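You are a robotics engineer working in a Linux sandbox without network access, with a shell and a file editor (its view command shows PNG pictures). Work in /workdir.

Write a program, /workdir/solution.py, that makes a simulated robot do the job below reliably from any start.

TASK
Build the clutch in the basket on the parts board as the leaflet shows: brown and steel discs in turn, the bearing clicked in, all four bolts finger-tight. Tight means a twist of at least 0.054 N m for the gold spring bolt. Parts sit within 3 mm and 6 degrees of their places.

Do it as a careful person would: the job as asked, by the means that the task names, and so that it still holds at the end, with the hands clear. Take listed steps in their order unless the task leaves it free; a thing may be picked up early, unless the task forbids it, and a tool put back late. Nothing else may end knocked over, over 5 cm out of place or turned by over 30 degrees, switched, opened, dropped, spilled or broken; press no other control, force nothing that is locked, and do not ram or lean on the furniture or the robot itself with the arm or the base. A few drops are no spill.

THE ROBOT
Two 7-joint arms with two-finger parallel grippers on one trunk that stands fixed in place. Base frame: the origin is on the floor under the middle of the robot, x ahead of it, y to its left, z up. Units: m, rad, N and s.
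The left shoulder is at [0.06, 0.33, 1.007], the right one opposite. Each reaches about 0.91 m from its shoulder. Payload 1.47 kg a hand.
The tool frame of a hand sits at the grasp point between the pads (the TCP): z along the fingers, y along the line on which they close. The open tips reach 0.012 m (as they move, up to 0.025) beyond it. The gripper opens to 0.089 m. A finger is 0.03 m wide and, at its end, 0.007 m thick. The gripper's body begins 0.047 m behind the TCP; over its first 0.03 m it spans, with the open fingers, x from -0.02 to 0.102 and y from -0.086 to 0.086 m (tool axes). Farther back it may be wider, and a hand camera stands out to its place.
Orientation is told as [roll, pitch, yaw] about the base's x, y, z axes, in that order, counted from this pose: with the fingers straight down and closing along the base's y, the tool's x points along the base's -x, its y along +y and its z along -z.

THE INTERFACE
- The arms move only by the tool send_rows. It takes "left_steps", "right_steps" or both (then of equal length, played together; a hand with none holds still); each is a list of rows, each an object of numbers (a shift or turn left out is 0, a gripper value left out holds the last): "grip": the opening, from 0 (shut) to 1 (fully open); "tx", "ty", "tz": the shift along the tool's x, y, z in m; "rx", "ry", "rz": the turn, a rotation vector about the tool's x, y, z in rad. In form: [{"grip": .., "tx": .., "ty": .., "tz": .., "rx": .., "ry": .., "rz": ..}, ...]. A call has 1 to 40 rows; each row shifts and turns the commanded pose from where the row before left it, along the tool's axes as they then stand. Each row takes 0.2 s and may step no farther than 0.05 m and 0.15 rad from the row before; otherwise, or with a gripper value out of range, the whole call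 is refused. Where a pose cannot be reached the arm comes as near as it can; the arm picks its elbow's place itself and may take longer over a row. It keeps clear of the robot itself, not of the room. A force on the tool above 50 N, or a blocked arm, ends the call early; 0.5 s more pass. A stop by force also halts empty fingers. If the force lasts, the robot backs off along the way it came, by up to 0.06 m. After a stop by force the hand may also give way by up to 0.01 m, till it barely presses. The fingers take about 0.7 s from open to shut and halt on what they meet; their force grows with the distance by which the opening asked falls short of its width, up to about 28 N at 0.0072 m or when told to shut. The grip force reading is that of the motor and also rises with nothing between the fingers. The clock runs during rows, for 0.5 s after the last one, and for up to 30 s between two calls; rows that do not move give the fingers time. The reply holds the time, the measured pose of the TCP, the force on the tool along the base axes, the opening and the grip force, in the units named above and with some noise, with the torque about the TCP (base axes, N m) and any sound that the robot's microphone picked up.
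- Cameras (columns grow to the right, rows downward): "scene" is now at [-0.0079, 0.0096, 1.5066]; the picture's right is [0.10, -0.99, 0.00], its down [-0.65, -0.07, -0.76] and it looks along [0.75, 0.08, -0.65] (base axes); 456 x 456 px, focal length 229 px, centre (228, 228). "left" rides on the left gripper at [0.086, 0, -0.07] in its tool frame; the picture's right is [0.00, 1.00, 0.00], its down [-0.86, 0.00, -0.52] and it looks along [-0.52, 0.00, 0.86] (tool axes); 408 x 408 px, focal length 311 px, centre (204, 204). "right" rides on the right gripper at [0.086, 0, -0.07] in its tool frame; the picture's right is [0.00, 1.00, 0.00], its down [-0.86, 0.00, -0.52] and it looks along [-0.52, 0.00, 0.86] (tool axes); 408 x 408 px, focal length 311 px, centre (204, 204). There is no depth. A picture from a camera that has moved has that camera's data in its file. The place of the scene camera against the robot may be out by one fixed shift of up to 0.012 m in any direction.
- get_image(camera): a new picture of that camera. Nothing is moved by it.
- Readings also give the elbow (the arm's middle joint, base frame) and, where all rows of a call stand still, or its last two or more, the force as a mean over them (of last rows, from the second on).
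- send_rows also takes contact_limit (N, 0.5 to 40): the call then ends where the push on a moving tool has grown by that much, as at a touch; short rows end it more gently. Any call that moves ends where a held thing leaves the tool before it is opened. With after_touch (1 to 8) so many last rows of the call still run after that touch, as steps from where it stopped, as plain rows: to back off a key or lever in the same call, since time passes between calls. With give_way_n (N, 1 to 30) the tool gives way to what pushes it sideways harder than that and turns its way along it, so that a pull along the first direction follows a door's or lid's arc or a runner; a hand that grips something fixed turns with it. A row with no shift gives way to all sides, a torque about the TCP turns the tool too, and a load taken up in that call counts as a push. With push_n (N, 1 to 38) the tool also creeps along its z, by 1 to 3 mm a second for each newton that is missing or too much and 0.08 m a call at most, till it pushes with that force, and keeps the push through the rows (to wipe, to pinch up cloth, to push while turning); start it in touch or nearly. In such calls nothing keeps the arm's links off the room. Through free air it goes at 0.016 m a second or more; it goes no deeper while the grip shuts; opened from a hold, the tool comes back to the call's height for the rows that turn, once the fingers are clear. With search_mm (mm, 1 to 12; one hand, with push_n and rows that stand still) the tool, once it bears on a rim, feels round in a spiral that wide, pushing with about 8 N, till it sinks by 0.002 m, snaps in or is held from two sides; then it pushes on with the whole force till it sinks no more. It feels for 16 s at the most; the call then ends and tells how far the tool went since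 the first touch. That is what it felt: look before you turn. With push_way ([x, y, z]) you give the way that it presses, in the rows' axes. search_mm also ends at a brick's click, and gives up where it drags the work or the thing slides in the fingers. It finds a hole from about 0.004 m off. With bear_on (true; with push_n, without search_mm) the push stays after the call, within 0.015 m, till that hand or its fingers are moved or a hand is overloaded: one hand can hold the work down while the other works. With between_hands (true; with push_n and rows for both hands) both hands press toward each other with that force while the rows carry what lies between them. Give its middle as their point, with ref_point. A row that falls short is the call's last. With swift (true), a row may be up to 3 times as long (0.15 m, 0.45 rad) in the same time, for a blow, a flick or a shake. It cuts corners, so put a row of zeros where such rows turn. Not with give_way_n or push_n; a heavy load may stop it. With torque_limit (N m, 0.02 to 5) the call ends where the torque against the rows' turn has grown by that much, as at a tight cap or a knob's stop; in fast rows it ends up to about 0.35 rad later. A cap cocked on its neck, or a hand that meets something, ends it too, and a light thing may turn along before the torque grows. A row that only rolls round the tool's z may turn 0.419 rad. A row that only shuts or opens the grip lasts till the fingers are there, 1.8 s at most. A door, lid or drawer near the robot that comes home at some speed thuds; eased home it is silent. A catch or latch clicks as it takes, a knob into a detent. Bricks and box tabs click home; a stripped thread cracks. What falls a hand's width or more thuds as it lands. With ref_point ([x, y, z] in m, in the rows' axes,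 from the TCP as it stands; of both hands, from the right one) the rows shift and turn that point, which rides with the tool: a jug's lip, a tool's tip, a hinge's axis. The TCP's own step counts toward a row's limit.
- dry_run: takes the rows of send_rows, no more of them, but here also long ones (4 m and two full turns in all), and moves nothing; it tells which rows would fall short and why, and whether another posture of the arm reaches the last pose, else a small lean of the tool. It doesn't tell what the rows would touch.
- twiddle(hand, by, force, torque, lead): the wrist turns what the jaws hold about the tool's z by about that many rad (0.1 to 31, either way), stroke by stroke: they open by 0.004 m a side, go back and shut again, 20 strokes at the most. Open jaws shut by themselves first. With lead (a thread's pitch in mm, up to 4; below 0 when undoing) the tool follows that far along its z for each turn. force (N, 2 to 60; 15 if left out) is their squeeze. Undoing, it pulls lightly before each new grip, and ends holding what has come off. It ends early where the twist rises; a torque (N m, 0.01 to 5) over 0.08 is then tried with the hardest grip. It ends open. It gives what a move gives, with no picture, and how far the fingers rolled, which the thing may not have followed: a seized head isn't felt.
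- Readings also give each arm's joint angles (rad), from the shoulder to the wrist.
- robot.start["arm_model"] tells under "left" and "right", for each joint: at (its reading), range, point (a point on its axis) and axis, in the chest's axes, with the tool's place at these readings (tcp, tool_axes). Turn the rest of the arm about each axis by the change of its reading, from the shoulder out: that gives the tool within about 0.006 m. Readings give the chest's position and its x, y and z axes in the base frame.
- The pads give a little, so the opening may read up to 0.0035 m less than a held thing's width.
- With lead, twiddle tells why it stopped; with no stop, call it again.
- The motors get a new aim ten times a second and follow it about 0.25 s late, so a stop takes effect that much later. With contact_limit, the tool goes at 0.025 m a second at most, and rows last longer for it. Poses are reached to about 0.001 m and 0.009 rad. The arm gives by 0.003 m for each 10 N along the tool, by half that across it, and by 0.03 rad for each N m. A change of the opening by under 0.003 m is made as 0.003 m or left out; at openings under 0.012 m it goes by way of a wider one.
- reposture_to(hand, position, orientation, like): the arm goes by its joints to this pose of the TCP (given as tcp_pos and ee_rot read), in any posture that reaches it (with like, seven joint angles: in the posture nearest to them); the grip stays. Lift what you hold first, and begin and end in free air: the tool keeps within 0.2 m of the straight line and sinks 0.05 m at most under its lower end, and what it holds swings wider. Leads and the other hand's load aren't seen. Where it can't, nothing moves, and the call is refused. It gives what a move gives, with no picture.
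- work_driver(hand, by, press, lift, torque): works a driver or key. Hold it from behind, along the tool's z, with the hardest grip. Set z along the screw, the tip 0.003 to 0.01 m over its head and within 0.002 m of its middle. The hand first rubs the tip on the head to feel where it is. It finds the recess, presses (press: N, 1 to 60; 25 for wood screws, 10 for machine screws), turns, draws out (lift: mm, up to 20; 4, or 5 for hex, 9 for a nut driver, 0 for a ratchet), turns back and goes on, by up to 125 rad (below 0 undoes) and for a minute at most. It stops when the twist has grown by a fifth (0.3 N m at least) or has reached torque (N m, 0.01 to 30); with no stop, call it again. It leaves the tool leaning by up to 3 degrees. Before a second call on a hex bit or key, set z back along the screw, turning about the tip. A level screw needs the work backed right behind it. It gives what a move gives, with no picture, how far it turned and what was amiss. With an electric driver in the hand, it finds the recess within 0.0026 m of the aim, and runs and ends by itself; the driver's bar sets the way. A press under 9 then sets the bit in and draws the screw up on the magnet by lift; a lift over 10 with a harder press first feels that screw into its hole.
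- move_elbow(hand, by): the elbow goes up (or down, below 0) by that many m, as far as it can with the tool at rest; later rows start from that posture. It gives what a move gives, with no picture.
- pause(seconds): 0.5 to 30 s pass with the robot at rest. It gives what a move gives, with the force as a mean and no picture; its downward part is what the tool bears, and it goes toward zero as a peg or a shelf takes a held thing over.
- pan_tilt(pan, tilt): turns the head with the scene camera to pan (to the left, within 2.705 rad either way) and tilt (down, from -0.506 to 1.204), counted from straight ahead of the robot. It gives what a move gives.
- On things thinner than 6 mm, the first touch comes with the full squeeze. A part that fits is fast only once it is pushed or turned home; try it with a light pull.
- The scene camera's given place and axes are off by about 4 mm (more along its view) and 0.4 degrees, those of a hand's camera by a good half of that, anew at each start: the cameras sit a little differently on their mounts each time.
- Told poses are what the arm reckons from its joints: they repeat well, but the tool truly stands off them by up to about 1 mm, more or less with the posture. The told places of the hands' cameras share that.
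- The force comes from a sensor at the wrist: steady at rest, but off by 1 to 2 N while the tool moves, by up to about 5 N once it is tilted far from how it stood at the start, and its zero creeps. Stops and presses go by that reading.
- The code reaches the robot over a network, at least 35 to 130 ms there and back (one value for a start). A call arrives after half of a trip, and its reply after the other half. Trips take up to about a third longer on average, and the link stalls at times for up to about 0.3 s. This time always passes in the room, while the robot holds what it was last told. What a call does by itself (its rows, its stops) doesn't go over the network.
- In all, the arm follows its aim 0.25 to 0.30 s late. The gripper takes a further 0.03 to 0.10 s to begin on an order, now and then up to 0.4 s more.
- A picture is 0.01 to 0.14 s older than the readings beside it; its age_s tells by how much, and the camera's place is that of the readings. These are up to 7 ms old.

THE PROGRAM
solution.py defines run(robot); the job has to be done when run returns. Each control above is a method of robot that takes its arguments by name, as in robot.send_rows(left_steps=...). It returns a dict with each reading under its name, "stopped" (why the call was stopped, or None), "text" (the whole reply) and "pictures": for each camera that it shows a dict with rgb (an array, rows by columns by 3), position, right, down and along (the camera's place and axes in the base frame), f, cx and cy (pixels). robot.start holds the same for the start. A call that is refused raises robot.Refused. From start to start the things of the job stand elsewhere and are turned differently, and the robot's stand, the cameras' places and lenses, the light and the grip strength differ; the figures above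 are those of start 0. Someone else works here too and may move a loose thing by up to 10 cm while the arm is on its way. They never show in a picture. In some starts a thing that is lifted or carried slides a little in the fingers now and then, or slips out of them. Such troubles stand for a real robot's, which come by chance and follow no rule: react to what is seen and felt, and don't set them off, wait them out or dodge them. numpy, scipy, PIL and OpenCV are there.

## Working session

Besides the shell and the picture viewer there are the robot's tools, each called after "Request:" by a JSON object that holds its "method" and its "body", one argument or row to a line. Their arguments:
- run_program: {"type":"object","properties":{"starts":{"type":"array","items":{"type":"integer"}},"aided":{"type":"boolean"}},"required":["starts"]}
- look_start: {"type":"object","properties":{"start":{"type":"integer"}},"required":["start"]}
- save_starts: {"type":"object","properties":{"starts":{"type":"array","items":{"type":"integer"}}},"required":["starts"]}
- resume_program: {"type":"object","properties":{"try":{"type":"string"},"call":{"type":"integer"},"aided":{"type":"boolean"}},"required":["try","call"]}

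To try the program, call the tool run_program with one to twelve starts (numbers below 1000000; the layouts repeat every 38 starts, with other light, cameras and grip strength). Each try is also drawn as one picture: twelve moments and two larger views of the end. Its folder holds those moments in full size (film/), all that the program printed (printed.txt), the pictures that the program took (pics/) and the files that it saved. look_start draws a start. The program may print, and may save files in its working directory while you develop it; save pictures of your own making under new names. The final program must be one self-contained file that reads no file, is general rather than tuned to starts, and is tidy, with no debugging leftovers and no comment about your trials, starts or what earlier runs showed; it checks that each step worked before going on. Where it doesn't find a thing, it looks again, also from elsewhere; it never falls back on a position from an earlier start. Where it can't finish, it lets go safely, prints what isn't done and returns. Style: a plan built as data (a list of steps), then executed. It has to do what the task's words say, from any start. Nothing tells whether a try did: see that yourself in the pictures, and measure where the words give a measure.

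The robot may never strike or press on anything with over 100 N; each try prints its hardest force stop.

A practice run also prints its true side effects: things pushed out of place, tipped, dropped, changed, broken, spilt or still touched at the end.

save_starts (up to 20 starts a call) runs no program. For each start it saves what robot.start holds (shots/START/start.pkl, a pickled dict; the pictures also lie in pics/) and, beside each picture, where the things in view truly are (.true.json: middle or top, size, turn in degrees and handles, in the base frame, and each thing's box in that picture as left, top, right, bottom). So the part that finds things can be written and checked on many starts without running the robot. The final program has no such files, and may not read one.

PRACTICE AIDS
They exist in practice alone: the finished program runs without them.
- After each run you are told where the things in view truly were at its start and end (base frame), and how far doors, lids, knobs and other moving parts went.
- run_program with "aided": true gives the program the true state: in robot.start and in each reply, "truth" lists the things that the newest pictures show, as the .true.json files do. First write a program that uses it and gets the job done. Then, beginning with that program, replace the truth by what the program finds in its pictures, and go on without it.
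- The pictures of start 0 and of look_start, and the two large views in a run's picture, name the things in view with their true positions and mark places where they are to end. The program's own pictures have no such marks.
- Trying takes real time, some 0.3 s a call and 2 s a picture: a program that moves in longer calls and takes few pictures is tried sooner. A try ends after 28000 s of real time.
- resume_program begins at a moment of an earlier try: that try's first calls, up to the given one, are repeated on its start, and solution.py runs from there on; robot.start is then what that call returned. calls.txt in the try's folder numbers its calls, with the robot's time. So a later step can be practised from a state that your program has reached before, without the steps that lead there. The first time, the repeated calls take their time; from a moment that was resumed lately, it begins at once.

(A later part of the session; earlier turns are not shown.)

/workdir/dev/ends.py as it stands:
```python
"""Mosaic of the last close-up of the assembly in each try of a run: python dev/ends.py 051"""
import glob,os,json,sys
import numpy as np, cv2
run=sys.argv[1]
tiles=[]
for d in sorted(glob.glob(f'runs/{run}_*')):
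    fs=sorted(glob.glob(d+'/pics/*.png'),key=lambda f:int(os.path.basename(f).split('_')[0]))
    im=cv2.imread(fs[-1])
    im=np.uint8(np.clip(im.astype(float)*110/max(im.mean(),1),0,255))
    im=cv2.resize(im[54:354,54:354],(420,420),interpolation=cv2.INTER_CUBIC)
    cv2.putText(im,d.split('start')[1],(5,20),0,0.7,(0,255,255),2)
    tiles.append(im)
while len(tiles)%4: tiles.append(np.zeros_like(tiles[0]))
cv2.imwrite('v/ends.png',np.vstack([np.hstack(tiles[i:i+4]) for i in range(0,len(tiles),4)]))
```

Request:
{"method": "run_program", "body": {
  "starts": [6080,6163,3801,3802,3803,3804,3806,3808,3811,3812,3814,3815]
}}

```text
start 6080: the program ran to its end; ended at 2115 s after 887 calls; force stops 0; side effects: none; picture: runs/054_start6080/film.png
truly, at the start (base frame, m): brown friction disc middle [0.557, 0.348, 0.81], turned -90.0 degrees; steel clutch disc middle [0.701, 0.348, 0.805], turned -90.0 degrees; brown friction disc middle [0.593, 0.348, 0.81], turned -90.0 degrees; steel clutch disc middle [0.737, 0.348, 0.805], turned -90.0 degrees; brown friction disc middle [0.629, 0.348, 0.81], turned -90.0 degrees; steel clutch disc middle [0.773, 0.348, 0.805], turned -90.0 degrees; brown friction disc middle [0.665, 0.348, 0.81], turned -90.0 degrees; four-cup pressure plate middle [0.75, 0.005, 0.765], turned -3.0 degrees; red clutch spring middle [0.608, -0.2, 0.766], turned -4.0 degrees
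truly, at the end (base frame, m): brown friction disc middle [0.675, 0.141, 0.789], turned -1.0 degrees; brown friction disc middle [0.674, 0.14, 0.784], turned 45.0 degrees; brown friction disc middle [0.675, 0.14, 0.78], turned 135.0 degrees; brown friction disc middle [0.675, 0.141, 0.775], turned 180.0 degrees; four-cup pressure plate middle [0.674, 0.14, 0.791], turned 0.0 degrees; red clutch spring middle [0.655, 0.122, 0.794], turned -61.0 degrees; red clutch spring middle [0.655, 0.16, 0.794], turned 21.0 degrees; red clutch spring middle [0.693, 0.121, 0.794], turned 114.0 degrees; red clutch spring middle [0.693, 0.16, 0.794], turned 86.0 degrees; black lifter pin middle [0.674, 0.14, 0.808], turned -176.0 degrees; gold spring bolt middle [0.693, 0.122, 0.808], turned 53.0 degrees; gold spring bolt middle [0.694, 0.16, 0.808], turned 65.0 degrees; gold spring bolt middle [0.655, 0.122, 0.808], turned -38.0 degrees; gold spring bolt middle [0.655, 0.16, 0.808], turned -105.0 degrees; blue release bearing middle [0.674, 0.14, 0.802], turned -149.0 degrees

start 6163: the program ran to its end; ended at 2303 s after 989 calls; force stops 0; side effects: none; picture: runs/054_start6163/film.png
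truly, at the start (base frame, m): brown friction disc middle [0.607, 0.298, 0.81], turned -90.0 degrees; steel clutch disc middle [0.751, 0.298, 0.805], turned -90.0 degrees; brown friction disc middle [0.643, 0.298, 0.81], turned -90.0 degrees; steel clutch disc middle [0.787, 0.298, 0.805], turned -90.0 degrees; brown friction disc middle [0.679, 0.298, 0.81], turned -90.0 degrees; steel clutch disc middle [0.823, 0.298, 0.805], turned -90.0 degrees; brown friction disc middle [0.715, 0.298, 0.81], turned -90.0 degrees; four-cup pressure plate middle [0.785, -0.09, 0.765], turned -90.0 degrees; red clutch spring middle [0.878, -0.216, 0.754], turned -43.0 degrees; gold spring bolt middle [0.733, -0.281, 0.751], turned -174.0 degrees
truly, at the end (base frame, m): brown friction disc middle [0.722, 0.092, 0.789], turned 135.0 degrees; brown friction disc middle [0.723, 0.092, 0.784], turned 135.0 degrees; steel clutch disc middle [0.723, 0.091, 0.786], turned 121.0 degrees; brown friction disc middle [0.723, 0.091, 0.775], turned 135.0 degrees; four-cup pressure plate middle [0.723, 0.093, 0.791], turned -90.0 degrees; red clutch spring middle [0.742, 0.073, 0.794], turned 162.0 degrees; red clutch spring middle [0.704, 0.073, 0.794], turned -41.0 degrees; red clutch spring middle [0.741, 0.111, 0.794], turned 43.0 degrees; red clutch spring middle [0.703, 0.112, 0.794], turned -75.0 degrees; black lifter pin middle [0.723, 0.093, 0.808], turned 126.0 degrees; gold spring bolt middle [0.704, 0.073, 0.808], turned 45.0 degrees; gold spring bolt middle [0.742, 0.072, 0.808], turned 148.0 degrees; gold spring bolt middle [0.742, 0.111, 0.808], turned 104.0 degrees; gold spring bolt middle [0.704, 0.111, 0.808], turned -137.0 degrees; blue release bearing middle [0.723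, 0.093, 0.802], turned 137.0 degrees
steel disc 3: the left arm was stopped: the held thing left the tool

start 3801: the program ran to its end; ended at 2123 s after 934 calls; force stops 0; side effects: none; picture: runs/054_start3801/film.png
truly, at the start (base frame, m): brown friction disc middle [0.507, 0.398, 0.81], turned -90.0 degrees; steel clutch disc middle [0.651, 0.398, 0.805], turned -90.0 degrees; brown friction disc middle [0.543, 0.398, 0.81], turned -90.0 degrees; steel clutch disc middle [0.687, 0.398, 0.805], turned -90.0 degrees; brown friction disc middle [0.579, 0.398, 0.81], turned -90.0 degrees; steel clutch disc middle [0.723, 0.398, 0.805], turned -90.0 degrees; brown friction disc middle [0.615, 0.398, 0.81], turned -90.0 degrees; four-cup pressure plate middle [0.705, 0.009, 0.765], turned -111.0 degrees; red clutch spring middle [0.551, -0.047, 0.766], turned -162.0 degrees; red clutch spring middle [0.503, -0.058, 0.766], turned -127.0 degrees; red clutch spring middle [0.51, -0.171, 0.754], turned -32.0 degrees; black lifter pin middle [0.694, -0.182, 0.75], turned -60.0 degrees; gold spring bolt middle [0.506, 0.132, 0.763], turned 120.0 degrees; gold spring bolt middle [0.464, 0.027, 0.751], turned -125.0 degrees; gold spring bolt middle [0.761, -0.103, 0.751], turned -23.0 degrees; blue release bearing middle [0.563, -0.185, 0.744], turned -15.0 degrees
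truly, at the end (base frame, m): brown friction disc middle [0.623, 0.191, 0.789], turned 0.0 degrees; brown friction disc middle [0.623, 0.191, 0.784], turned 1.0 degrees; brown friction disc middle [0.623, 0.192, 0.78], turned 135.0 degrees; brown friction disc middle [0.623, 0.192, 0.775], turned 135.0 degrees; four-cup pressure plate middle [0.624, 0.191, 0.791], turned -180.0 degrees; red clutch spring middle [0.604, 0.172, 0.794], turned -101.0 degrees; red clutch spring middle [0.643, 0.209, 0.794], turned 98.0 degrees; red clutch spring middle [0.604, 0.211, 0.794], turned -64.0 degrees; red clutch spring middle [0.643, 0.172, 0.794], turned -32.0 degrees; black lifter pin middle [0.624, 0.191, 0.808], turned -30.0 degrees; gold spring bolt middle [0.642, 0.172, 0.808], turned -73.0 degrees; gold spring bolt middle [0.642, 0.21, 0.808], turned 45.0 degrees; gold spring bolt middle [0.604, 0.21, 0.808], turned -69.0 degrees; gold spring bolt middle [0.604, 0.172, 0.808], turned 23.0 degrees; blue release bearing middle [0.624, 0.191, 0.802], turned -65.0 degrees
bearing: the left arm was stopped: the held thing left the tool

start 3802: the program ran to its end; ended at 1928 s after 884 calls; force stops 0; side effects: none; picture: runs/054_start3802/film.png
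truly, at the start (base frame, m): brown friction disc middle [0.407, 0.248, 0.81], turned -90.0 degrees; steel clutch disc middle [0.551, 0.248, 0.805], turned -90.0 degrees; brown friction disc middle [0.443, 0.248, 0.81], turned -90.0 degrees; steel clutch disc middle [0.587, 0.248, 0.805], turned -90.0 degrees; brown friction disc middle [0.479, 0.248, 0.81], turned -90.0 degrees; steel clutch disc middle [0.623, 0.248, 0.805], turned -90.0 degrees; brown friction disc middle [0.515, 0.248, 0.81], turned -90.0 degrees; four-cup pressure plate middle [0.585, -0.14, 0.765], turned -90.0 degrees; red clutch spring middle [0.385, -0.159, 0.766], turned -63.0 degrees; red clutch spring middle [0.67, -0.098, 0.754], turned -12.0 degrees; red clutch spring middle [0.464, -0.182, 0.766], turned -179.0 degrees; red clutch spring middle [0.564, -0.33, 0.754], turned 23.0 degrees; black lifter pin middle [0.481, -0.309, 0.761], turned 10.0 degrees; gold spring bolt middle [0.395, 0.034, 0.763], turned 127.0 degrees; gold spring bolt middle [0.72, -0.24, 0.751], turned 67.0 degrees; gold spring bolt middle [0.517, -0.061, 0.763], turned -166.0 degrees
truly, at the end (base frame, m): brown friction disc middle [0.526, 0.039, 0.789], turned 46.0 degrees; brown friction disc middle [0.526, 0.039, 0.784], turned 45.0 degrees; brown friction disc middle [0.526, 0.039, 0.78], turned -180.0 degrees; brown friction disc middle [0.526, 0.04, 0.775], turned 180.0 degrees; four-cup pressure plate middle [0.526, 0.039, 0.791], turned -180.0 degrees; red clutch spring middle [0.545, 0.019, 0.794], turned -47.0 degrees; red clutch spring middle [0.507, 0.019, 0.794], turned -149.0 degrees; gold spring bolt middle [0.545, 0.058, 0.808], turned 168.0 degrees; gold spring bolt middle [0.507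, 0.02, 0.808], turned -173.0 degrees
pressure plate: the right arm was stopped: the held thing left the tool

start 3803: the program ran to its end; ended at 2002 s after 903 calls; force stops 0; side effects: none; picture: runs/054_start3803/film.png
truly, at the start (base frame, m): brown friction disc middle [0.457, 0.198, 0.81], turned -90.0 degrees; steel clutch disc middle [0.601, 0.198, 0.805], turned -90.0 degrees; brown friction disc middle [0.493, 0.198, 0.81], turned -90.0 degrees; steel clutch disc middle [0.637, 0.198, 0.805], turned -90.0 degrees; brown friction disc middle [0.529, 0.198, 0.81], turned -90.0 degrees; steel clutch disc middle [0.673, 0.198, 0.805], turned -90.0 degrees; brown friction disc middle [0.565, 0.198, 0.81], turned -90.0 degrees; four-cup pressure plate middle [0.676, -0.181, 0.765], turned -80.0 degrees; red clutch spring middle [0.471, -0.062, 0.766], turned 154.0 degrees; red clutch spring middle [0.476, -0.111, 0.766], turned 130.0 degrees; red clutch spring middle [0.699, -0.069, 0.766], turned -150.0 degrees; red clutch spring middle [0.676, -0.31, 0.766], turned -85.0 degrees; black lifter pin middle [0.582, -0.319, 0.761], turned -180.0 degrees; gold spring bolt middle [0.409, -0.121, 0.751], turned 103.0 degrees; gold spring bolt middle [0.432, -0.278, 0.763], turned -177.0 degrees; gold spring bolt middle [0.444, -0.008, 0.763], turned -9.0 degrees
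truly, at the end (base frame, m): brown friction disc middle [0.575, -0.009, 0.789], turned 45.0 degrees; brown friction disc middle [0.575, -0.01, 0.784], turned -1.0 degrees; brown friction disc middle [0.576, -0.01, 0.775], turned 180.0 degrees; four-cup pressure plate middle [0.576, -0.009, 0.791], turned 180.0 degrees; red clutch spring middle [0.595, 0.01, 0.794], turned 92.0 degrees; red clutch spring middle [0.595, -0.029, 0.794], turned -9.0 degrees; red clutch spring middle [0.557, -0.029, 0.794], turned 13.0 degrees; red clutch spring middle [0.556, 0.009, 0.794], turned -129.0 degrees; gold spring bolt middle [0.556, 0.009, 0.808], turned 133.0 degrees; gold spring bolt middle [0.594, 0.009, 0.808], turned -149.0 degrees; gold spring bolt middle [0.594, -0.029, 0.808], turned -32.0 degrees; gold spring bolt middle [0.556, -0.029, 0.808], turned -78.0 degrees; blue release bearing middle [0.576, -0.009, 0.802], turned 52.0 degrees

start 3804: the program ran to its end; ended at 2067 s after 931 calls; force stops 0; side effects: none; picture: runs/054_start3804/film.png
truly, at the start (base frame, m): brown friction disc middle [0.457, 0.298, 0.81], turned -90.0 degrees; steel clutch disc middle [0.601, 0.298, 0.805], turned -90.0 degrees; brown friction disc middle [0.493, 0.298, 0.81], turned -90.0 degrees; steel clutch disc middle [0.637, 0.298, 0.805], turned -90.0 degrees; brown friction disc middle [0.529, 0.298, 0.81], turned -90.0 degrees; steel clutch disc middle [0.673, 0.298, 0.805], turned -90.0 degrees; brown friction disc middle [0.565, 0.298, 0.81], turned -90.0 degrees; four-cup pressure plate middle [0.667, -0.065, 0.765], turned -167.0 degrees; red clutch spring middle [0.398, 0.009, 0.754], turned -145.0 degrees; red clutch spring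 middle [0.43, 0.069, 0.766], turned 104.0 degrees; red clutch spring middle [0.553, -0.173, 0.766], turned -55.0 degrees; red clutch spring middle [0.569, -0.225, 0.766], turned -36.0 degrees; black lifter pin middle [0.585, -0.258, 0.761], turned 19.0 degrees; gold spring bolt middle [0.682, -0.163, 0.763], turned 0.0 degrees; gold spring bolt middle [0.467, 0.114, 0.763], turned 8.0 degrees; gold spring bolt middle [0.434, -0.075, 0.763], turned -117.0 degrees
truly, at the end (base frame, m): four-cup pressure plate middle [0.575, 0.09, 0.791], turned 90.0 degrees; black lifter pin middle [0.575, 0.091, 0.808], turned 63.0 degrees; gold spring bolt middle [0.594, 0.071, 0.808], turned 172.0 degrees
spring 3: the spring isn't in its seat

start 3806: the program ran to its end; ended at 2275 s after 1060 calls; force stops 0; side effects: none; picture: runs/054_start3806/film.png
truly, at the start (base frame, m): brown friction disc middle [0.557, 0.348, 0.81], turned -90.0 degrees; steel clutch disc middle [0.701, 0.348, 0.805], turned -90.0 degrees; brown friction disc middle [0.593, 0.348, 0.81], turned -90.0 degrees; steel clutch disc middle [0.737, 0.348, 0.805], turned -90.0 degrees; brown friction disc middle [0.629, 0.348, 0.81], turned -90.0 degrees; steel clutch disc middle [0.773, 0.348, 0.805], turned -90.0 degrees; brown friction disc middle [0.665, 0.348, 0.81], turned -90.0 degrees; four-cup pressure plate middle [0.769, -0.023, 0.765], turned 167.0 degrees; red clutch spring middle [0.544, 0.19, 0.766], turned 148.0 degrees; red clutch spring middle [0.508, 0.183, 0.754], turned -7.0 degrees; red clutch spring middle [0.529, -0.13, 0.766], turned -146.0 degrees; red clutch spring middle [0.808, -0.226, 0.754], turned 86.0 degrees; black lifter pin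 middle [0.666, -0.167, 0.761], turned 25.0 degrees; gold spring bolt middle [0.761, -0.127, 0.763], turned -73.0 degrees; gold spring bolt middle [0.502, 0.134, 0.751], turned -88.0 degrees; gold spring bolt middle [0.612, 0.039, 0.763], turned -47.0 degrees
truly, at the end (base frame, m): brown friction disc middle [0.674, 0.141, 0.789], turned 45.0 degrees; brown friction disc middle [0.675, 0.14, 0.784], turned 45.0 degrees; brown friction disc middle [0.675, 0.141, 0.78], turned 135.0 degrees; four-cup pressure plate middle [0.675, 0.14, 0.791], turned -90.0 degrees; red clutch spring middle [0.656, 0.121, 0.794], turned 162.0 degrees; red clutch spring middle [0.694, 0.16, 0.794], turned 22.0 degrees; red clutch spring middle [0.694, 0.121, 0.794], turned -147.0 degrees; red clutch spring middle [0.655, 0.159, 0.794], turned 87.0 degrees; black lifter pin middle [0.675, 0.14, 0.808], turned 25.0 degrees; gold spring bolt middle [0.655, 0.159, 0.808], turned -43.0 degrees; gold spring bolt middle [0.655, 0.121, 0.808], turned 1.0 degrees; gold spring bolt middle [0.694, 0.159, 0.808], turned -75.0 degrees; gold spring bolt middle [0.694, 0.121, 0.808], turned 165.0 degrees; blue release bearing middle [0.675, 0.14, 0.802], turned -64.0 degrees
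steel disc 2: the left arm was stopped: the held thing left the tool
spring 3: the spring isn't in its seat
spring 3: the spring isn't in its seat
spring 3: the left arm was stopped: the held thing left the tool

start 3808: the program ran to its end; ended at 2088 s after 928 calls; force stops 0; side effects: none; picture: runs/054_start3808/film.png
truly, at the start (base frame, m): brown friction disc middle [0.457, 0.298, 0.81], turned -90.0 degrees; steel clutch disc middle [0.601, 0.298, 0.805], turned -90.0 degrees; brown friction disc middle [0.493, 0.298, 0.81], turned -90.0 degrees; steel clutch disc middle [0.637, 0.298, 0.805], turned -90.0 degrees; brown friction disc middle [0.529, 0.298, 0.81], turned -90.0 degrees; steel clutch disc middle [0.673, 0.298, 0.805], turned -90.0 degrees; brown friction disc middle [0.565, 0.298, 0.81], turned -90.0 degrees; four-cup pressure plate middle [0.548, -0.106, 0.765], turned 173.0 degrees; red clutch spring middle [0.4, -0.079, 0.754], turned -16.0 degrees; red clutch spring middle [0.427, 0.133, 0.766], turned -149.0 degrees; red clutch spring middle [0.445, -0.172, 0.766], turned -40.0 degrees; red clutch spring middle [0.692, -0.221, 0.766], turned -127.0 degrees; black lifter pin middle [0.405, -0.263, 0.75], turned -136.0 degrees; gold spring bolt middle [0.731, -0.164, 0.751], turned -113.0 degrees; gold spring bolt middle [0.432, 0.007, 0.763], turned -6.0 degrees; gold spring bolt middle [0.697, -0.004, 0.763], turned 106.0 degrees
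truly, at the end (base frame, m): brown friction disc middle [0.575, 0.09, 0.789], turned 46.0 degrees; brown friction disc middle [0.576, 0.09, 0.784], turned 0.0 degrees; four-cup pressure plate middle [0.576, 0.09, 0.791], turned 90.0 degrees; red clutch spring middle [0.557, 0.109, 0.794], turned -14.0 degrees; red clutch spring middle [0.595, 0.109, 0.794], turned -148.0 degrees; red clutch spring middle [0.557, 0.07, 0.794], turned 20.0 degrees; red clutch spring middle [0.595, 0.07, 0.794], turned 173.0 degrees; black lifter pin middle [0.575, 0.089, 0.808], turned -106.0 degrees; gold spring bolt middle [0.556, 0.109, 0.808], turned 44.0 degrees; gold spring bolt middle [0.594, 0.109, 0.808], turned -87.0 degrees; gold spring bolt middle [0.594, 0.071, 0.808], turned 46.0 degrees; gold spring bolt middle [0.556, 0.071, 0.808], turned -30.0 degrees; blue release bearing middle [0.576, 0.09, 0.802], turned 132.0 degrees

start 3811: the program ran to its end; ended at 2053 s after 914 calls; force stops 0; side effects: none; picture: runs/054_start3811/film.png
truly, at the start (base frame, m): brown friction disc middle [0.557, 0.348, 0.81], turned -90.0 degrees; steel clutch disc middle [0.701, 0.348, 0.805], turned -90.0 degrees; brown friction disc middle [0.593, 0.348, 0.81], turned -90.0 degrees; steel clutch disc middle [0.737, 0.348, 0.805], turned -90.0 degrees; brown friction disc middle [0.629, 0.348, 0.81], turned -90.0 degrees; steel clutch disc middle [0.773, 0.348, 0.805], turned -90.0 degrees; brown friction disc middle [0.665, 0.348, 0.81], turned -90.0 degrees; four-cup pressure plate middle [0.712, -0.007, 0.765], turned 179.0 degrees; red clutch spring middle [0.57, 0.141, 0.766], turned -109.0 degrees; red clutch spring middle [0.499, 0.014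, 0.754], turned 44.0 degrees; red clutch spring middle [0.74, -0.2, 0.766], turned 33.0 degrees; black lifter pin middle [0.796, -0.228, 0.75], turned -19.0 degrees; gold spring bolt middle [0.502, 0.09, 0.751], turned 40.0 degrees; gold spring bolt middle [0.498, -0.059, 0.751], turned -62.0 degrees; gold spring bolt middle [0.639, -0.144, 0.763], turned 131.0 degrees; gold spring bolt middle [0.601, -0.193, 0.763], turned 82.0 degrees
truly, at the end (base frame, m): brown friction disc middle [0.675, 0.141, 0.789], turned 45.0 degrees; brown friction disc middle [0.675, 0.141, 0.784], turned 45.0 degrees; brown friction disc middle [0.675, 0.14, 0.78], turned 180.0 degrees; brown friction disc middle [0.675, 0.142, 0.775], turned 180.0 degrees; four-cup pressure plate middle [0.675, 0.141, 0.791], turned 180.0 degrees; red clutch spring middle [0.693, 0.16, 0.794], turned -20.0 degrees; red clutch spring middle [0.656, 0.161, 0.794], turned 28.0 degrees; red clutch spring middle [0.656, 0.121, 0.794], turned 164.0 degrees; red clutch spring middle [0.694, 0.122, 0.794], turned 92.0 degrees; black lifter pin middle [0.675, 0.141, 0.808], turned -19.0 degrees; gold spring bolt middle [0.656, 0.16, 0.808], turned 70.0 degrees; gold spring bolt middle [0.694, 0.122, 0.808], turned -18.0 degrees; gold spring bolt middle [0.655, 0.122, 0.808], turned 151.0 degrees; gold spring bolt middle [0.694, 0.16, 0.808], turned 103.0 degrees; blue release bearing middle [0.675, 0.141, 0.802], turned 14.0 degrees

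start 3812: the program ran to its end; ended at 2299 s after 1058 calls; force stops 0; side effects: none; picture: runs/054_start3812/film.png
truly, at the start (base frame, m): brown friction disc middle [0.407, 0.248, 0.81], turned -90.0 degrees; steel clutch disc middle [0.551, 0.248, 0.805], turned -90.0 degrees; brown friction disc middle [0.443, 0.248, 0.81], turned -90.0 degrees; steel clutch disc middle [0.587, 0.248, 0.805], turned -90.0 degrees; brown friction disc middle [0.479, 0.248, 0.81], turned -90.0 degrees; steel clutch disc middle [0.623, 0.248, 0.805], turned -90.0 degrees; brown friction disc middle [0.515, 0.248, 0.81], turned -90.0 degrees; four-cup pressure plate middle [0.551, -0.13, 0.765], turned 175.0 degrees; red clutch spring middle [0.682, 0.121, 0.749], turned 90.0 degrees; red clutch spring middle [0.346, -0.092, 0.754], turned 4.0 degrees; red clutch spring middle [0.352, 0.033, 0.754], turned 179.0 degrees; red clutch spring middle [0.402, -0.319, 0.754], turned 32.0 degrees; black lifter pin middle [0.575, -0.295, 0.761], turned -124.0 degrees; gold spring bolt middle [0.431, -0.012, 0.763], turned -49.0 degrees; gold spring bolt middle [0.68, -0.195, 0.751], turned -26.0 degrees; gold spring bolt middle [0.335, -0.029, 0.751], turned -123.0 degrees
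truly, at the end (base frame, m): brown friction disc middle [0.524, 0.039, 0.789], turned 0.0 degrees; brown friction disc middle [0.524, 0.04, 0.784], turned 45.0 degrees; steel clutch disc middle [0.524, 0.039, 0.782], turned 166.0 degrees; brown friction disc middle [0.524, 0.039, 0.78], turned 135.0 degrees; brown friction disc middle [0.524, 0.039, 0.775], turned 180.0 degrees; four-cup pressure plate middle [0.524, 0.039, 0.791], turned 90.0 degrees; red clutch spring middle [0.505, 0.058, 0.794], turned -38.0 degrees; red clutch spring middle [0.543, 0.019, 0.794], turned 139.0 degrees; red clutch spring middle [0.543, 0.058, 0.794], turned -62.0 degrees; red clutch spring middle [0.505, 0.02, 0.794], turned 80.0 degrees; gold spring bolt middle [0.505, 0.058, 0.808], turned -172.0 degrees; gold spring bolt middle [0.543, 0.058, 0.808], turned -57.0 degrees; gold spring bolt middle [0.543, 0.02, 0.808], turned 32.0 degrees; gold spring bolt middle [0.505, 0.02, 0.808], turned 48.0 degrees; blue release bearing middle [0.524, 0.039, 0.802], turned 90.0 degrees

start 3814: the program ran to its end; ended at 2113 s after 938 calls; force stops 0; side effects: none; picture: runs/054_start3814/film.png
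truly, at the start (base frame, m): brown friction disc middle [0.507, 0.198, 0.81], turned -90.0 degrees; steel clutch disc middle [0.651, 0.198, 0.805], turned -90.0 degrees; brown friction disc middle [0.543, 0.198, 0.81], turned -90.0 degrees; steel clutch disc middle [0.687, 0.198, 0.805], turned -90.0 degrees; brown friction disc middle [0.579, 0.198, 0.81], turned -90.0 degrees; steel clutch disc middle [0.723, 0.198, 0.805], turned -90.0 degrees; brown friction disc middle [0.615, 0.198, 0.81], turned -90.0 degrees; four-cup pressure plate middle [0.685, -0.19, 0.765], turned -90.0 degrees; red clutch spring middle [0.777, -0.008, 0.754], turned -40.0 degrees; red clutch spring middle [0.771, -0.158, 0.754], turned -7.0 degrees; red clutch spring middle [0.496, -0.261, 0.766], turned -28.0 degrees; red clutch spring middle [0.771, -0.367, 0.749], turned 57.0 degrees; black lifter pin middle [0.528, -0.368, 0.75], turned 129.0 degrees; gold spring bolt middle [0.482, -0.131, 0.763], turned -13.0 degrees; gold spring bolt middle [0.586, -0.164, 0.763], turned -17.0 degrees; gold spring bolt middle [0.738, -0.108, 0.763], turned -103.0 degrees
truly, at the end (base frame, m): brown friction disc middle [0.625, -0.01, 0.789], turned 45.0 degrees; brown friction disc middle [0.626, -0.009, 0.784], turned 0.0 degrees; steel clutch disc middle [0.626, -0.009, 0.782], turned 121.0 degrees; brown friction disc middle [0.625, -0.01, 0.775], turned 180.0 degrees; four-cup pressure plate middle [0.626, -0.009, 0.791], turned 179.0 degrees; red clutch spring middle [0.645, 0.01, 0.794], turned 50.0 degrees; red clutch spring middle [0.606, -0.028, 0.794], turned -129.0 degrees; red clutch spring middle [0.645, -0.028, 0.794], turned -74.0 degrees; red clutch spring middle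 [0.607, 0.01, 0.794], turned 134.0 degrees; gold spring bolt middle [0.606, -0.029, 0.808], turned 33.0 degrees; gold spring bolt middle [0.607, 0.009, 0.808], turned 6.0 degrees; gold spring bolt middle [0.645, 0.009, 0.808], turned 151.0 degrees; blue release bearing middle [0.626, -0.009, 0.802], turned 20.0 degrees

start 3815: the program ran to its end; ended at 2169 s after 1007 calls; force stops 0; side effects: none; picture: runs/054_start3815/film.png
truly, at the start (base frame, m): brown friction disc middle [0.457, 0.198, 0.81], turned -90.0 degrees; steel clutch disc middle [0.601, 0.198, 0.805], turned -90.0 degrees; brown friction disc middle [0.493, 0.198, 0.81], turned -90.0 degrees; steel clutch disc middle [0.637, 0.198, 0.805], turned -90.0 degrees; brown friction disc middle [0.529, 0.198, 0.81], turned -90.0 degrees; steel clutch disc middle [0.673, 0.198, 0.805], turned -90.0 degrees; brown friction disc middle [0.565, 0.198, 0.81], turned -90.0 degrees; four-cup pressure plate middle [0.657, -0.2, 0.765], turned -95.0 degrees; red clutch spring middle [0.479, -0.005, 0.766], turned -56.0 degrees; red clutch spring middle [0.397, -0.031, 0.749], turned 90.0 degrees; red clutch spring middle [0.514, -0.293, 0.766], turned -32.0 degrees; red clutch spring middle [0.73, -0.312, 0.749], turned -87.0 degrees; black lifter pin middle [0.557, -0.319, 0.761], turned 162.0 degrees; gold spring bolt middle [0.439, -0.18, 0.763], turned -4.0 degrees; gold spring bolt middle [0.506, -0.364, 0.751], turned -101.0 degrees; blue release bearing middle [0.67, -0.302, 0.756], turned -90.0 degrees
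truly, at the end (base frame, m): brown friction disc middle [0.575, -0.01, 0.789], turned 45.0 degrees; brown friction disc middle [0.575, -0.009, 0.784], turned 0.0 degrees; brown friction disc middle [0.576, -0.01, 0.78], turned -180.0 degrees; four-cup pressure plate middle [0.576, -0.009, 0.791], turned 180.0 degrees; red clutch spring middle [0.595, 0.009, 0.794], turned -26.0 degrees; red clutch spring middle [0.557, 0.01, 0.794], turned -160.0 degrees; red clutch spring middle [0.595, -0.028, 0.794], turned 102.0 degrees; red clutch spring middle [0.556, -0.028, 0.794], turned -104.0 degrees; gold spring bolt middle [0.594, -0.029, 0.808], turned -90.0 degrees; gold spring bolt middle [0.556, 0.009, 0.808], turned -148.0 degrees; gold spring bolt middle [0.556, -0.029, 0.808], turned -6.0 degrees; gold spring bolt middle [0.594, 0.009, 0.808], turned 32.0 degrees; blue release bearing middle [0.576, -0.009, 0.802], turned -45.0 degrees
steel disc 2: the left arm was stopped: the held thing left the tool
steel disc 3: the left arm was stopped: the held thing left the tool
```

```bash
cd /workdir && md5sum solution.py runs/054_start3815/solution.py && python dev/ends.py 054 && for d in runs/054_*; do echo "$d: twiddles $(grep -c twiddle $d/calls.txt)"; cat $d/printed.txt; done; sed -n '/    def click_bearing/,/    def fit_disc/p' solution.py | head -120
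```

```text
67a55d9db6633b0d1ee378e85eb92b24  solution.py
67a55d9db6633b0d1ee378e85eb92b24  runs/054_start3815/solution.py
runs/054_start3801: twiddles 12
bearing: the left arm was stopped: the held thing left the tool
runs/054_start3802: twiddles 12
pressure plate: the right arm was stopped: the held thing left the tool
runs/054_start3803: twiddles 12
runs/054_start3804: twiddles 12
spring 3: the spring isn't in its seat
runs/054_start3806: twiddles 12
steel disc 2: the left arm was stopped: the held thing left the tool
spring 3: the spring isn't in its seat
spring 3: the spring isn't in its seat
spring 3: the left arm was stopped: the held thing left the tool
runs/054_start3808: twiddles 12
runs/054_start3811: twiddles 12
runs/054_start3812: twiddles 12
runs/054_start3814: twiddles 12
runs/054_start3815: twiddles 12
steel disc 2: the left arm was stopped: the held thing left the tool
steel disc 3: the left arm was stopped: the held thing left the tool
runs/054_start6080: twiddles 12
runs/054_start6163: twiddles 12
steel disc 3: the left arm was stopped: the held thing left the tool
    def click_bearing(self, step):
        """Presses the bearing home with the shut finger tips."""
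        shot, top = self.feel_top(step.seat, step.seat[2] + BEARING.length)
        arm = shot.arm
        for force in (30, 37) if top > step.seat[2] + BEARING.length - 3 * MM else ():
            if not self.clicked():
                arm.send([{}] * 15, push_n=force)
        arm.send([{"tz": -0.01}] * 3)
        arm.aim = arm.tool
        if not self.clicked():
            raise Setback("the bearing didn't click")
        self.bench.fitted[-1].pose = pose(step.seat)

    def clicked(self):
        return any("snap" in sound or "click" in sound for arm in self.both for sound in arm.heard)

    def tighten_bolt(self, step):
        """Turns a bolt in by its head until it is finger-tight, and feels that it is down."""
        if not self.bench.is_last_fitted(BOLT, step.seat):
            self.fit_part(replace(step, seat=(*step.seat[:2], LOOSE_BOLT)))
        flange, width = BOLT.body[1, 1], 16 * MM
        arm, tool, angles = self.overhead(step.seat, step.seat[2] + flange, width, np.arange(12) * 30 * DEG)
        tool, _ = self.hover_over(arm, tool, angles, width)
        arm.settle(moved(tool, 20 * MM * Z), 0.02)
        stopped = ""
        for _ in range(5):
            arm.feel(moved(arm.aim, (tool[2, 3] - 3 * MM - arm.aim[2, 3]) * Z))
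            height = self.level_of(arm.tool) - tip_reach(width) - flange - step.seat[2]
            if height < 3 * MM and "twist at the wrist rose" in stopped:
                self.bench.fitted[-1].pose = pose(step.seat)
                arm.rise(15 * MM)
                return arm.rise(25 * MM)
            arm.rise(1.5 * MM)
            if height > 10.5 * MM or ("nothing" in stopped and arm.grip(0) < 2 * POST_RADIUS + 0.4 * MM):
                arm.grip(width)
                self.bench.note_unfitted()
                raise Setback("the bolt isn't in its hole")
            for _ in range(4):
                stopped = arm.call("twiddle", hand=arm.side, by=15, lead=1.0, torque=TIGHT_TORQUE)["stopped"] or ""
                if stopped:
                    break
            arm.aim = arm.tool
            arm.grip(width)
            arm.rise(2 * MM)
        raise Setback("the bolt isn't tight")

    # ----- discs

    def disc_in_basket(self, kind, seat):
        """The pose of a disc that is in its seat or, if brown, lies on top of the basket; else None."""
        bench = self.bench
        arm, tool, angles = self.overhead((0, 0), 40 * MM, FULL_OPENING, np.arange(4) * 90 * DEG)
        shot = self.hover_over(arm, tool, angles, FULL_OPENING)[1]
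        seated = bench.basket @ pose(seat)
        on_face, beside = brown_widths(shot, kind, seated)
        if beside < 0.6 * MM and (on_face > MM if kind is BROWN else on_face < 0.2 * MM):
            return seated
        if kind is STEEL:
            return None
        on_top = bench.basket @ level(0, 0, WALL_TOP, 22.5 * DEG)
        on_top = scan([Sighting(shot, disc_outline(kind, kind.length), on_top, None, shot.layers)], on_top, 14 * MM, 22 * DEG, 1.5 * MM)
        on_top, _ = fit_disc_edges([shot], Part(kind, on_top), None, (2, 2, 0.5, 0, 0, 3), (3, 2, 1.5))
        on_face, beside = brown_widths(shot, kind, on_top)
        return on_top if on_face > max(2 * MM, 5 * beside) else None

    def find_disc(self, kind, seat):
        """The next disc of this kind; one that has been let go or lost is looked for."""
        disc = next(part for part in self.bench.loose if part.kind is kind)
        if not disc.known:
            where = self.disc_in_basket(kind, seat) if self.bench.is_in_basket(disc.middle, 0.04) else None
            if where is None:
                self.search_ring(disc)
            else:
                disc.pose, disc.known = where, True
        return disc

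    def slide_disc(self, disc, by):
        """Draws a flat disc along with the shut finger tips, set down inside its ring."""
        room, way = self.bench.heights(without=disc), unit(by)
        inside = disc.middle + 24 * MM * way
        inside = inside + (tip_reach(0) - room.gap(inside, 16)) * Z
        tools = np.array([aligned(inside, -Z, way) @ spin(Z, turn * DEG) for turn in (0, 90, 180, 270)])
        costs = np.where(np.minimum(room.hand_gap(tools, 0, 0), room.hand_gap(moved(tools, by), 0, 0)) > -2.5 * MM, 0, np.inf)
        arm, hover, angles = self.easiest(lambda arm: arm.best_of(moved(tools, 25 * MM * Z), costs, checked=False))
        arm.travel(hover, angles, 0)
        disc.known = False
        arm.feel(moved(hover, -29 * MM * Z))
        arm.rise(0.5 * MM)
        arm.feel(moved(arm.aim, by + (1 + abs(hover[:3, 1] @ way)) * 6.4 * MM * way), 10)
        disc.pose = moved(disc.pose, by)
        arm.move(moved(arm.aim, -3 * MM * way))
        arm.rise(25 * MM, 0.01)

    def take_disc(self, disc, move):
        """Takes a disc, after a last look at it."""
        bench, kind, grip = self.bench, disc.kind, move.grip
        arm, room = self.use(move.arm), bench.heights(without=disc)
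        hover = disc.pose @ grip.tool @ shift(z=-40 * MM)
        if grip.width == kind.length:
            (angles,), _ = arm.chain.solve(hover[None], room)
            arm.travel(hover @ spin(Z, -np.sign(angles[6]) * 55 * DEG), width=grip.opening)
        else:
            arm.travel(disc.pose @ grip.tool @ HOVER, width=FULL_OPENING if grip.width == RING_GRIP else grip.opening)
        shot = arm.shoot()
        if bench.is_in_basket(disc.middle):
            self.measure_basket(shot)
        play = 2, 2, 0.3 if tilt_of(disc.pose) < 4 * DEG else 2, 1, 1, 1
        starts = [Part(kind, disc.pose @ shift(z=by * MM)) for by in ticks(3.5 * (grip.width == kind.length), 3.5)]
        where, share = max((fit_disc_edges([shot], start, room, play) for start in starts), key=lambda fit: fit[1])
        disc.known = False  # from now on, until it is in the hand
        if share < 0.25:
            raise Setback(f"the {kind.name} is no longer where it was")
        where = moved(disc.pose, Part(kind, where).middle - disc.middle)
        arm.move(where @ grip.tool @ shift(z=-40 * MM))
        if grip.width == kind.length:
            self.draw_disc(arm, disc, where, grip)
        elif grip.width == RING_GRIP:
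            self.hold_ring(arm, disc, where, grip)
        else:
            self.grasp(arm, disc, where, grip, -arm.aim[:3, 2])
```

View /workdir/v/ends.png

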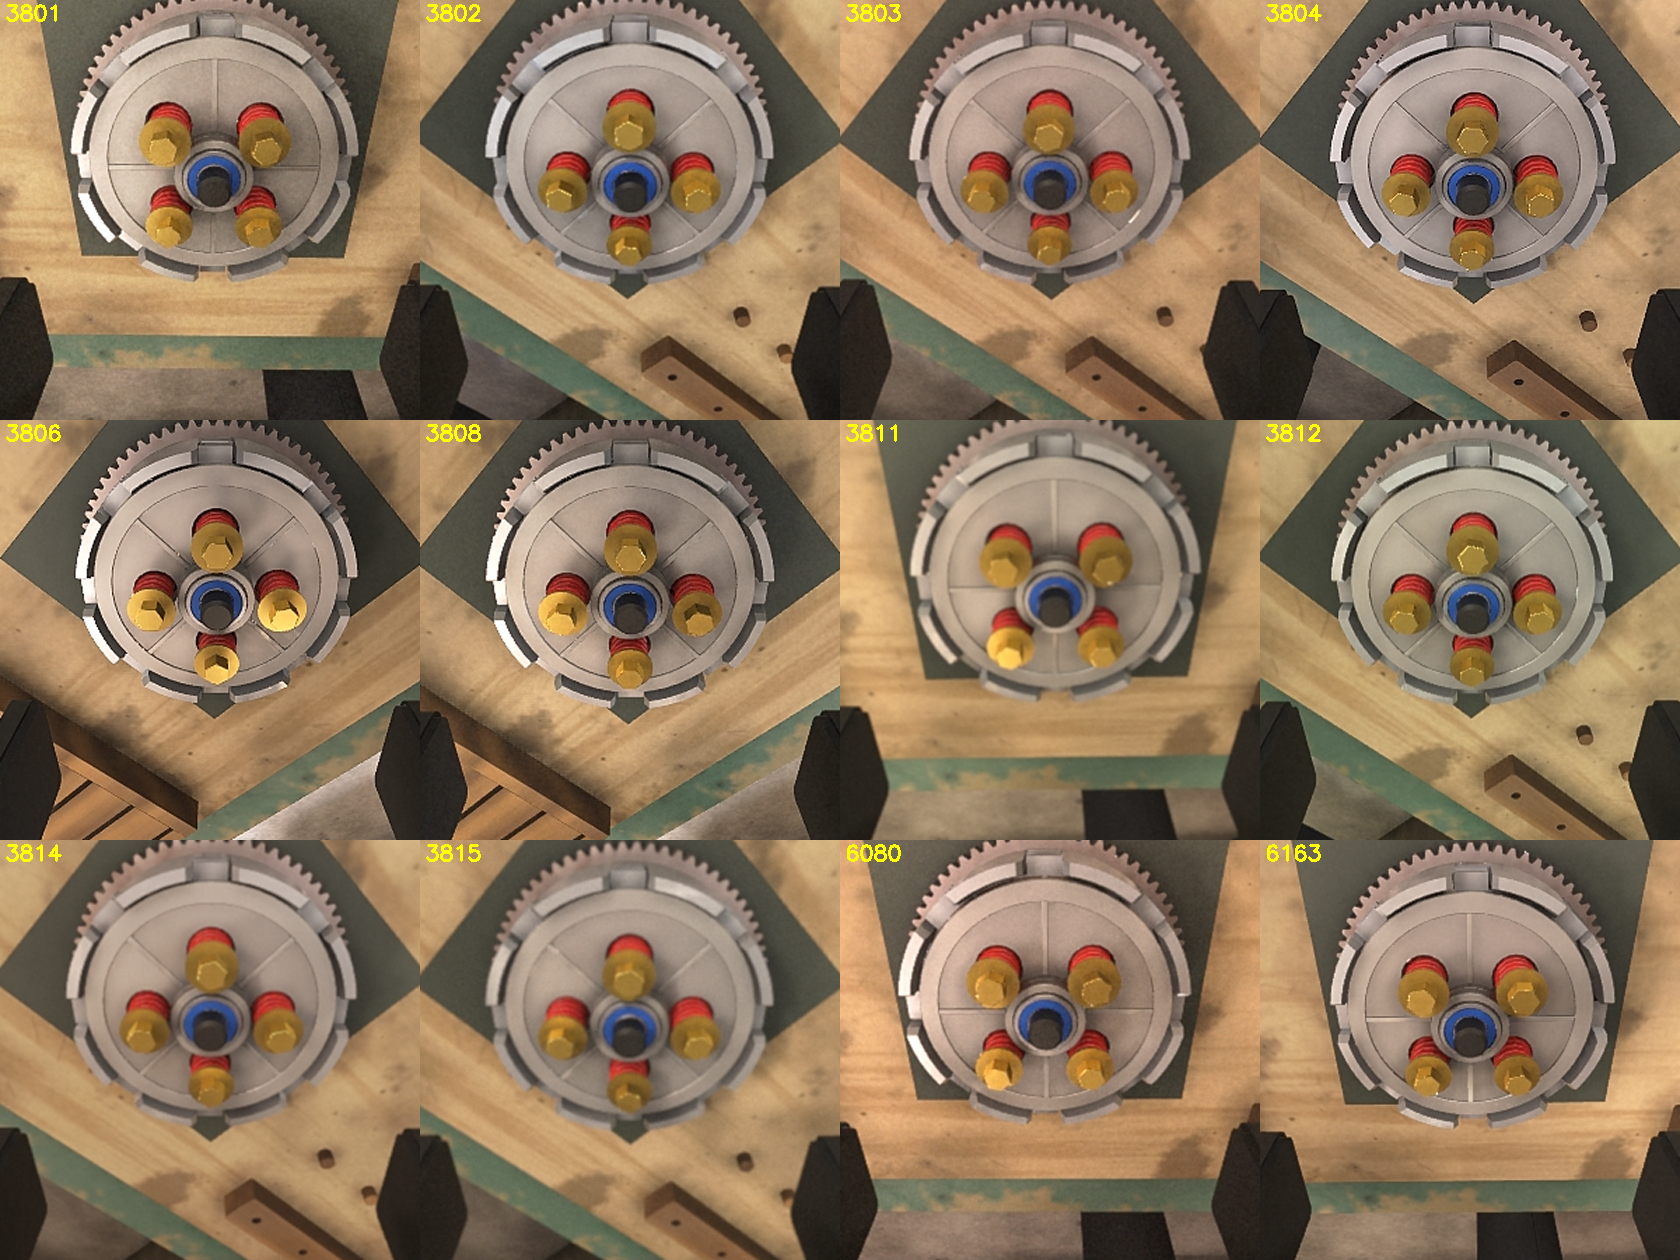

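```bash
cd /workdir && grep -n "TIGHT_TORQUE" solution.py | head -2; grep -h -i "twist" runs/0[0-4]*/printed.txt runs/0[0-4]*/log.txt 2>/dev/null | cut -c1-330 | sed 's/^ *! [0-9]* //' | sort | uniq -c | sort -rn | head -12; grep -n twiddle runs/054_start3803/calls.txt; tail -3 runs/054_start3803/calls.txt
```

```text
1933:TIGHT_TORQUE = 0.10
2142:                stopped = arm.call("twiddle", hand=arm.side, by=15, lead=1.0, torque=TIGHT_TORQUE)["stopped"] or ""
    182 twiddle the twist at the wrist rose to the torque asked for 
      1 TW 0.8145456473923901 the twist at the wrist rose to the torque asked for ['fingers rolled: 7.627\nstrokes: 5\nstopped: the twist at the wrist rose to the torque asked for'] 585.1 [('gold ', [0.545, 0.021, 0.808], 171.0, 0)]
      1 TW 0.8144456473923901 the twist at the wrist rose to the torque asked for ['fingers rolled: 0.017\nstrokes: 2\nstopped: the twist at the wrist rose to the torque asked for'] 597.1 [('gold ', [0.545, 0.021, 0.808], 170.0, 0)]
680:680 1162.4 s twiddle
681:681 1219.4 s twiddle
682:682 1261.4 s twiddle
737:737 1381.3 s twiddle
738:738 1438.6 s twiddle
739:739 1483.6 s twiddle
792:792 1602.2 s twiddle
793:793 1659.2 s twiddle
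794:794 1701.2 s twiddle
857:857 1839.0 s twiddle
858:858 1896.3 s twiddle
859:859 1931.1 s twiddle
901 1994.5 s send_rows
902 1995.5 s send_rows
903 2002.3 s send_rows
```

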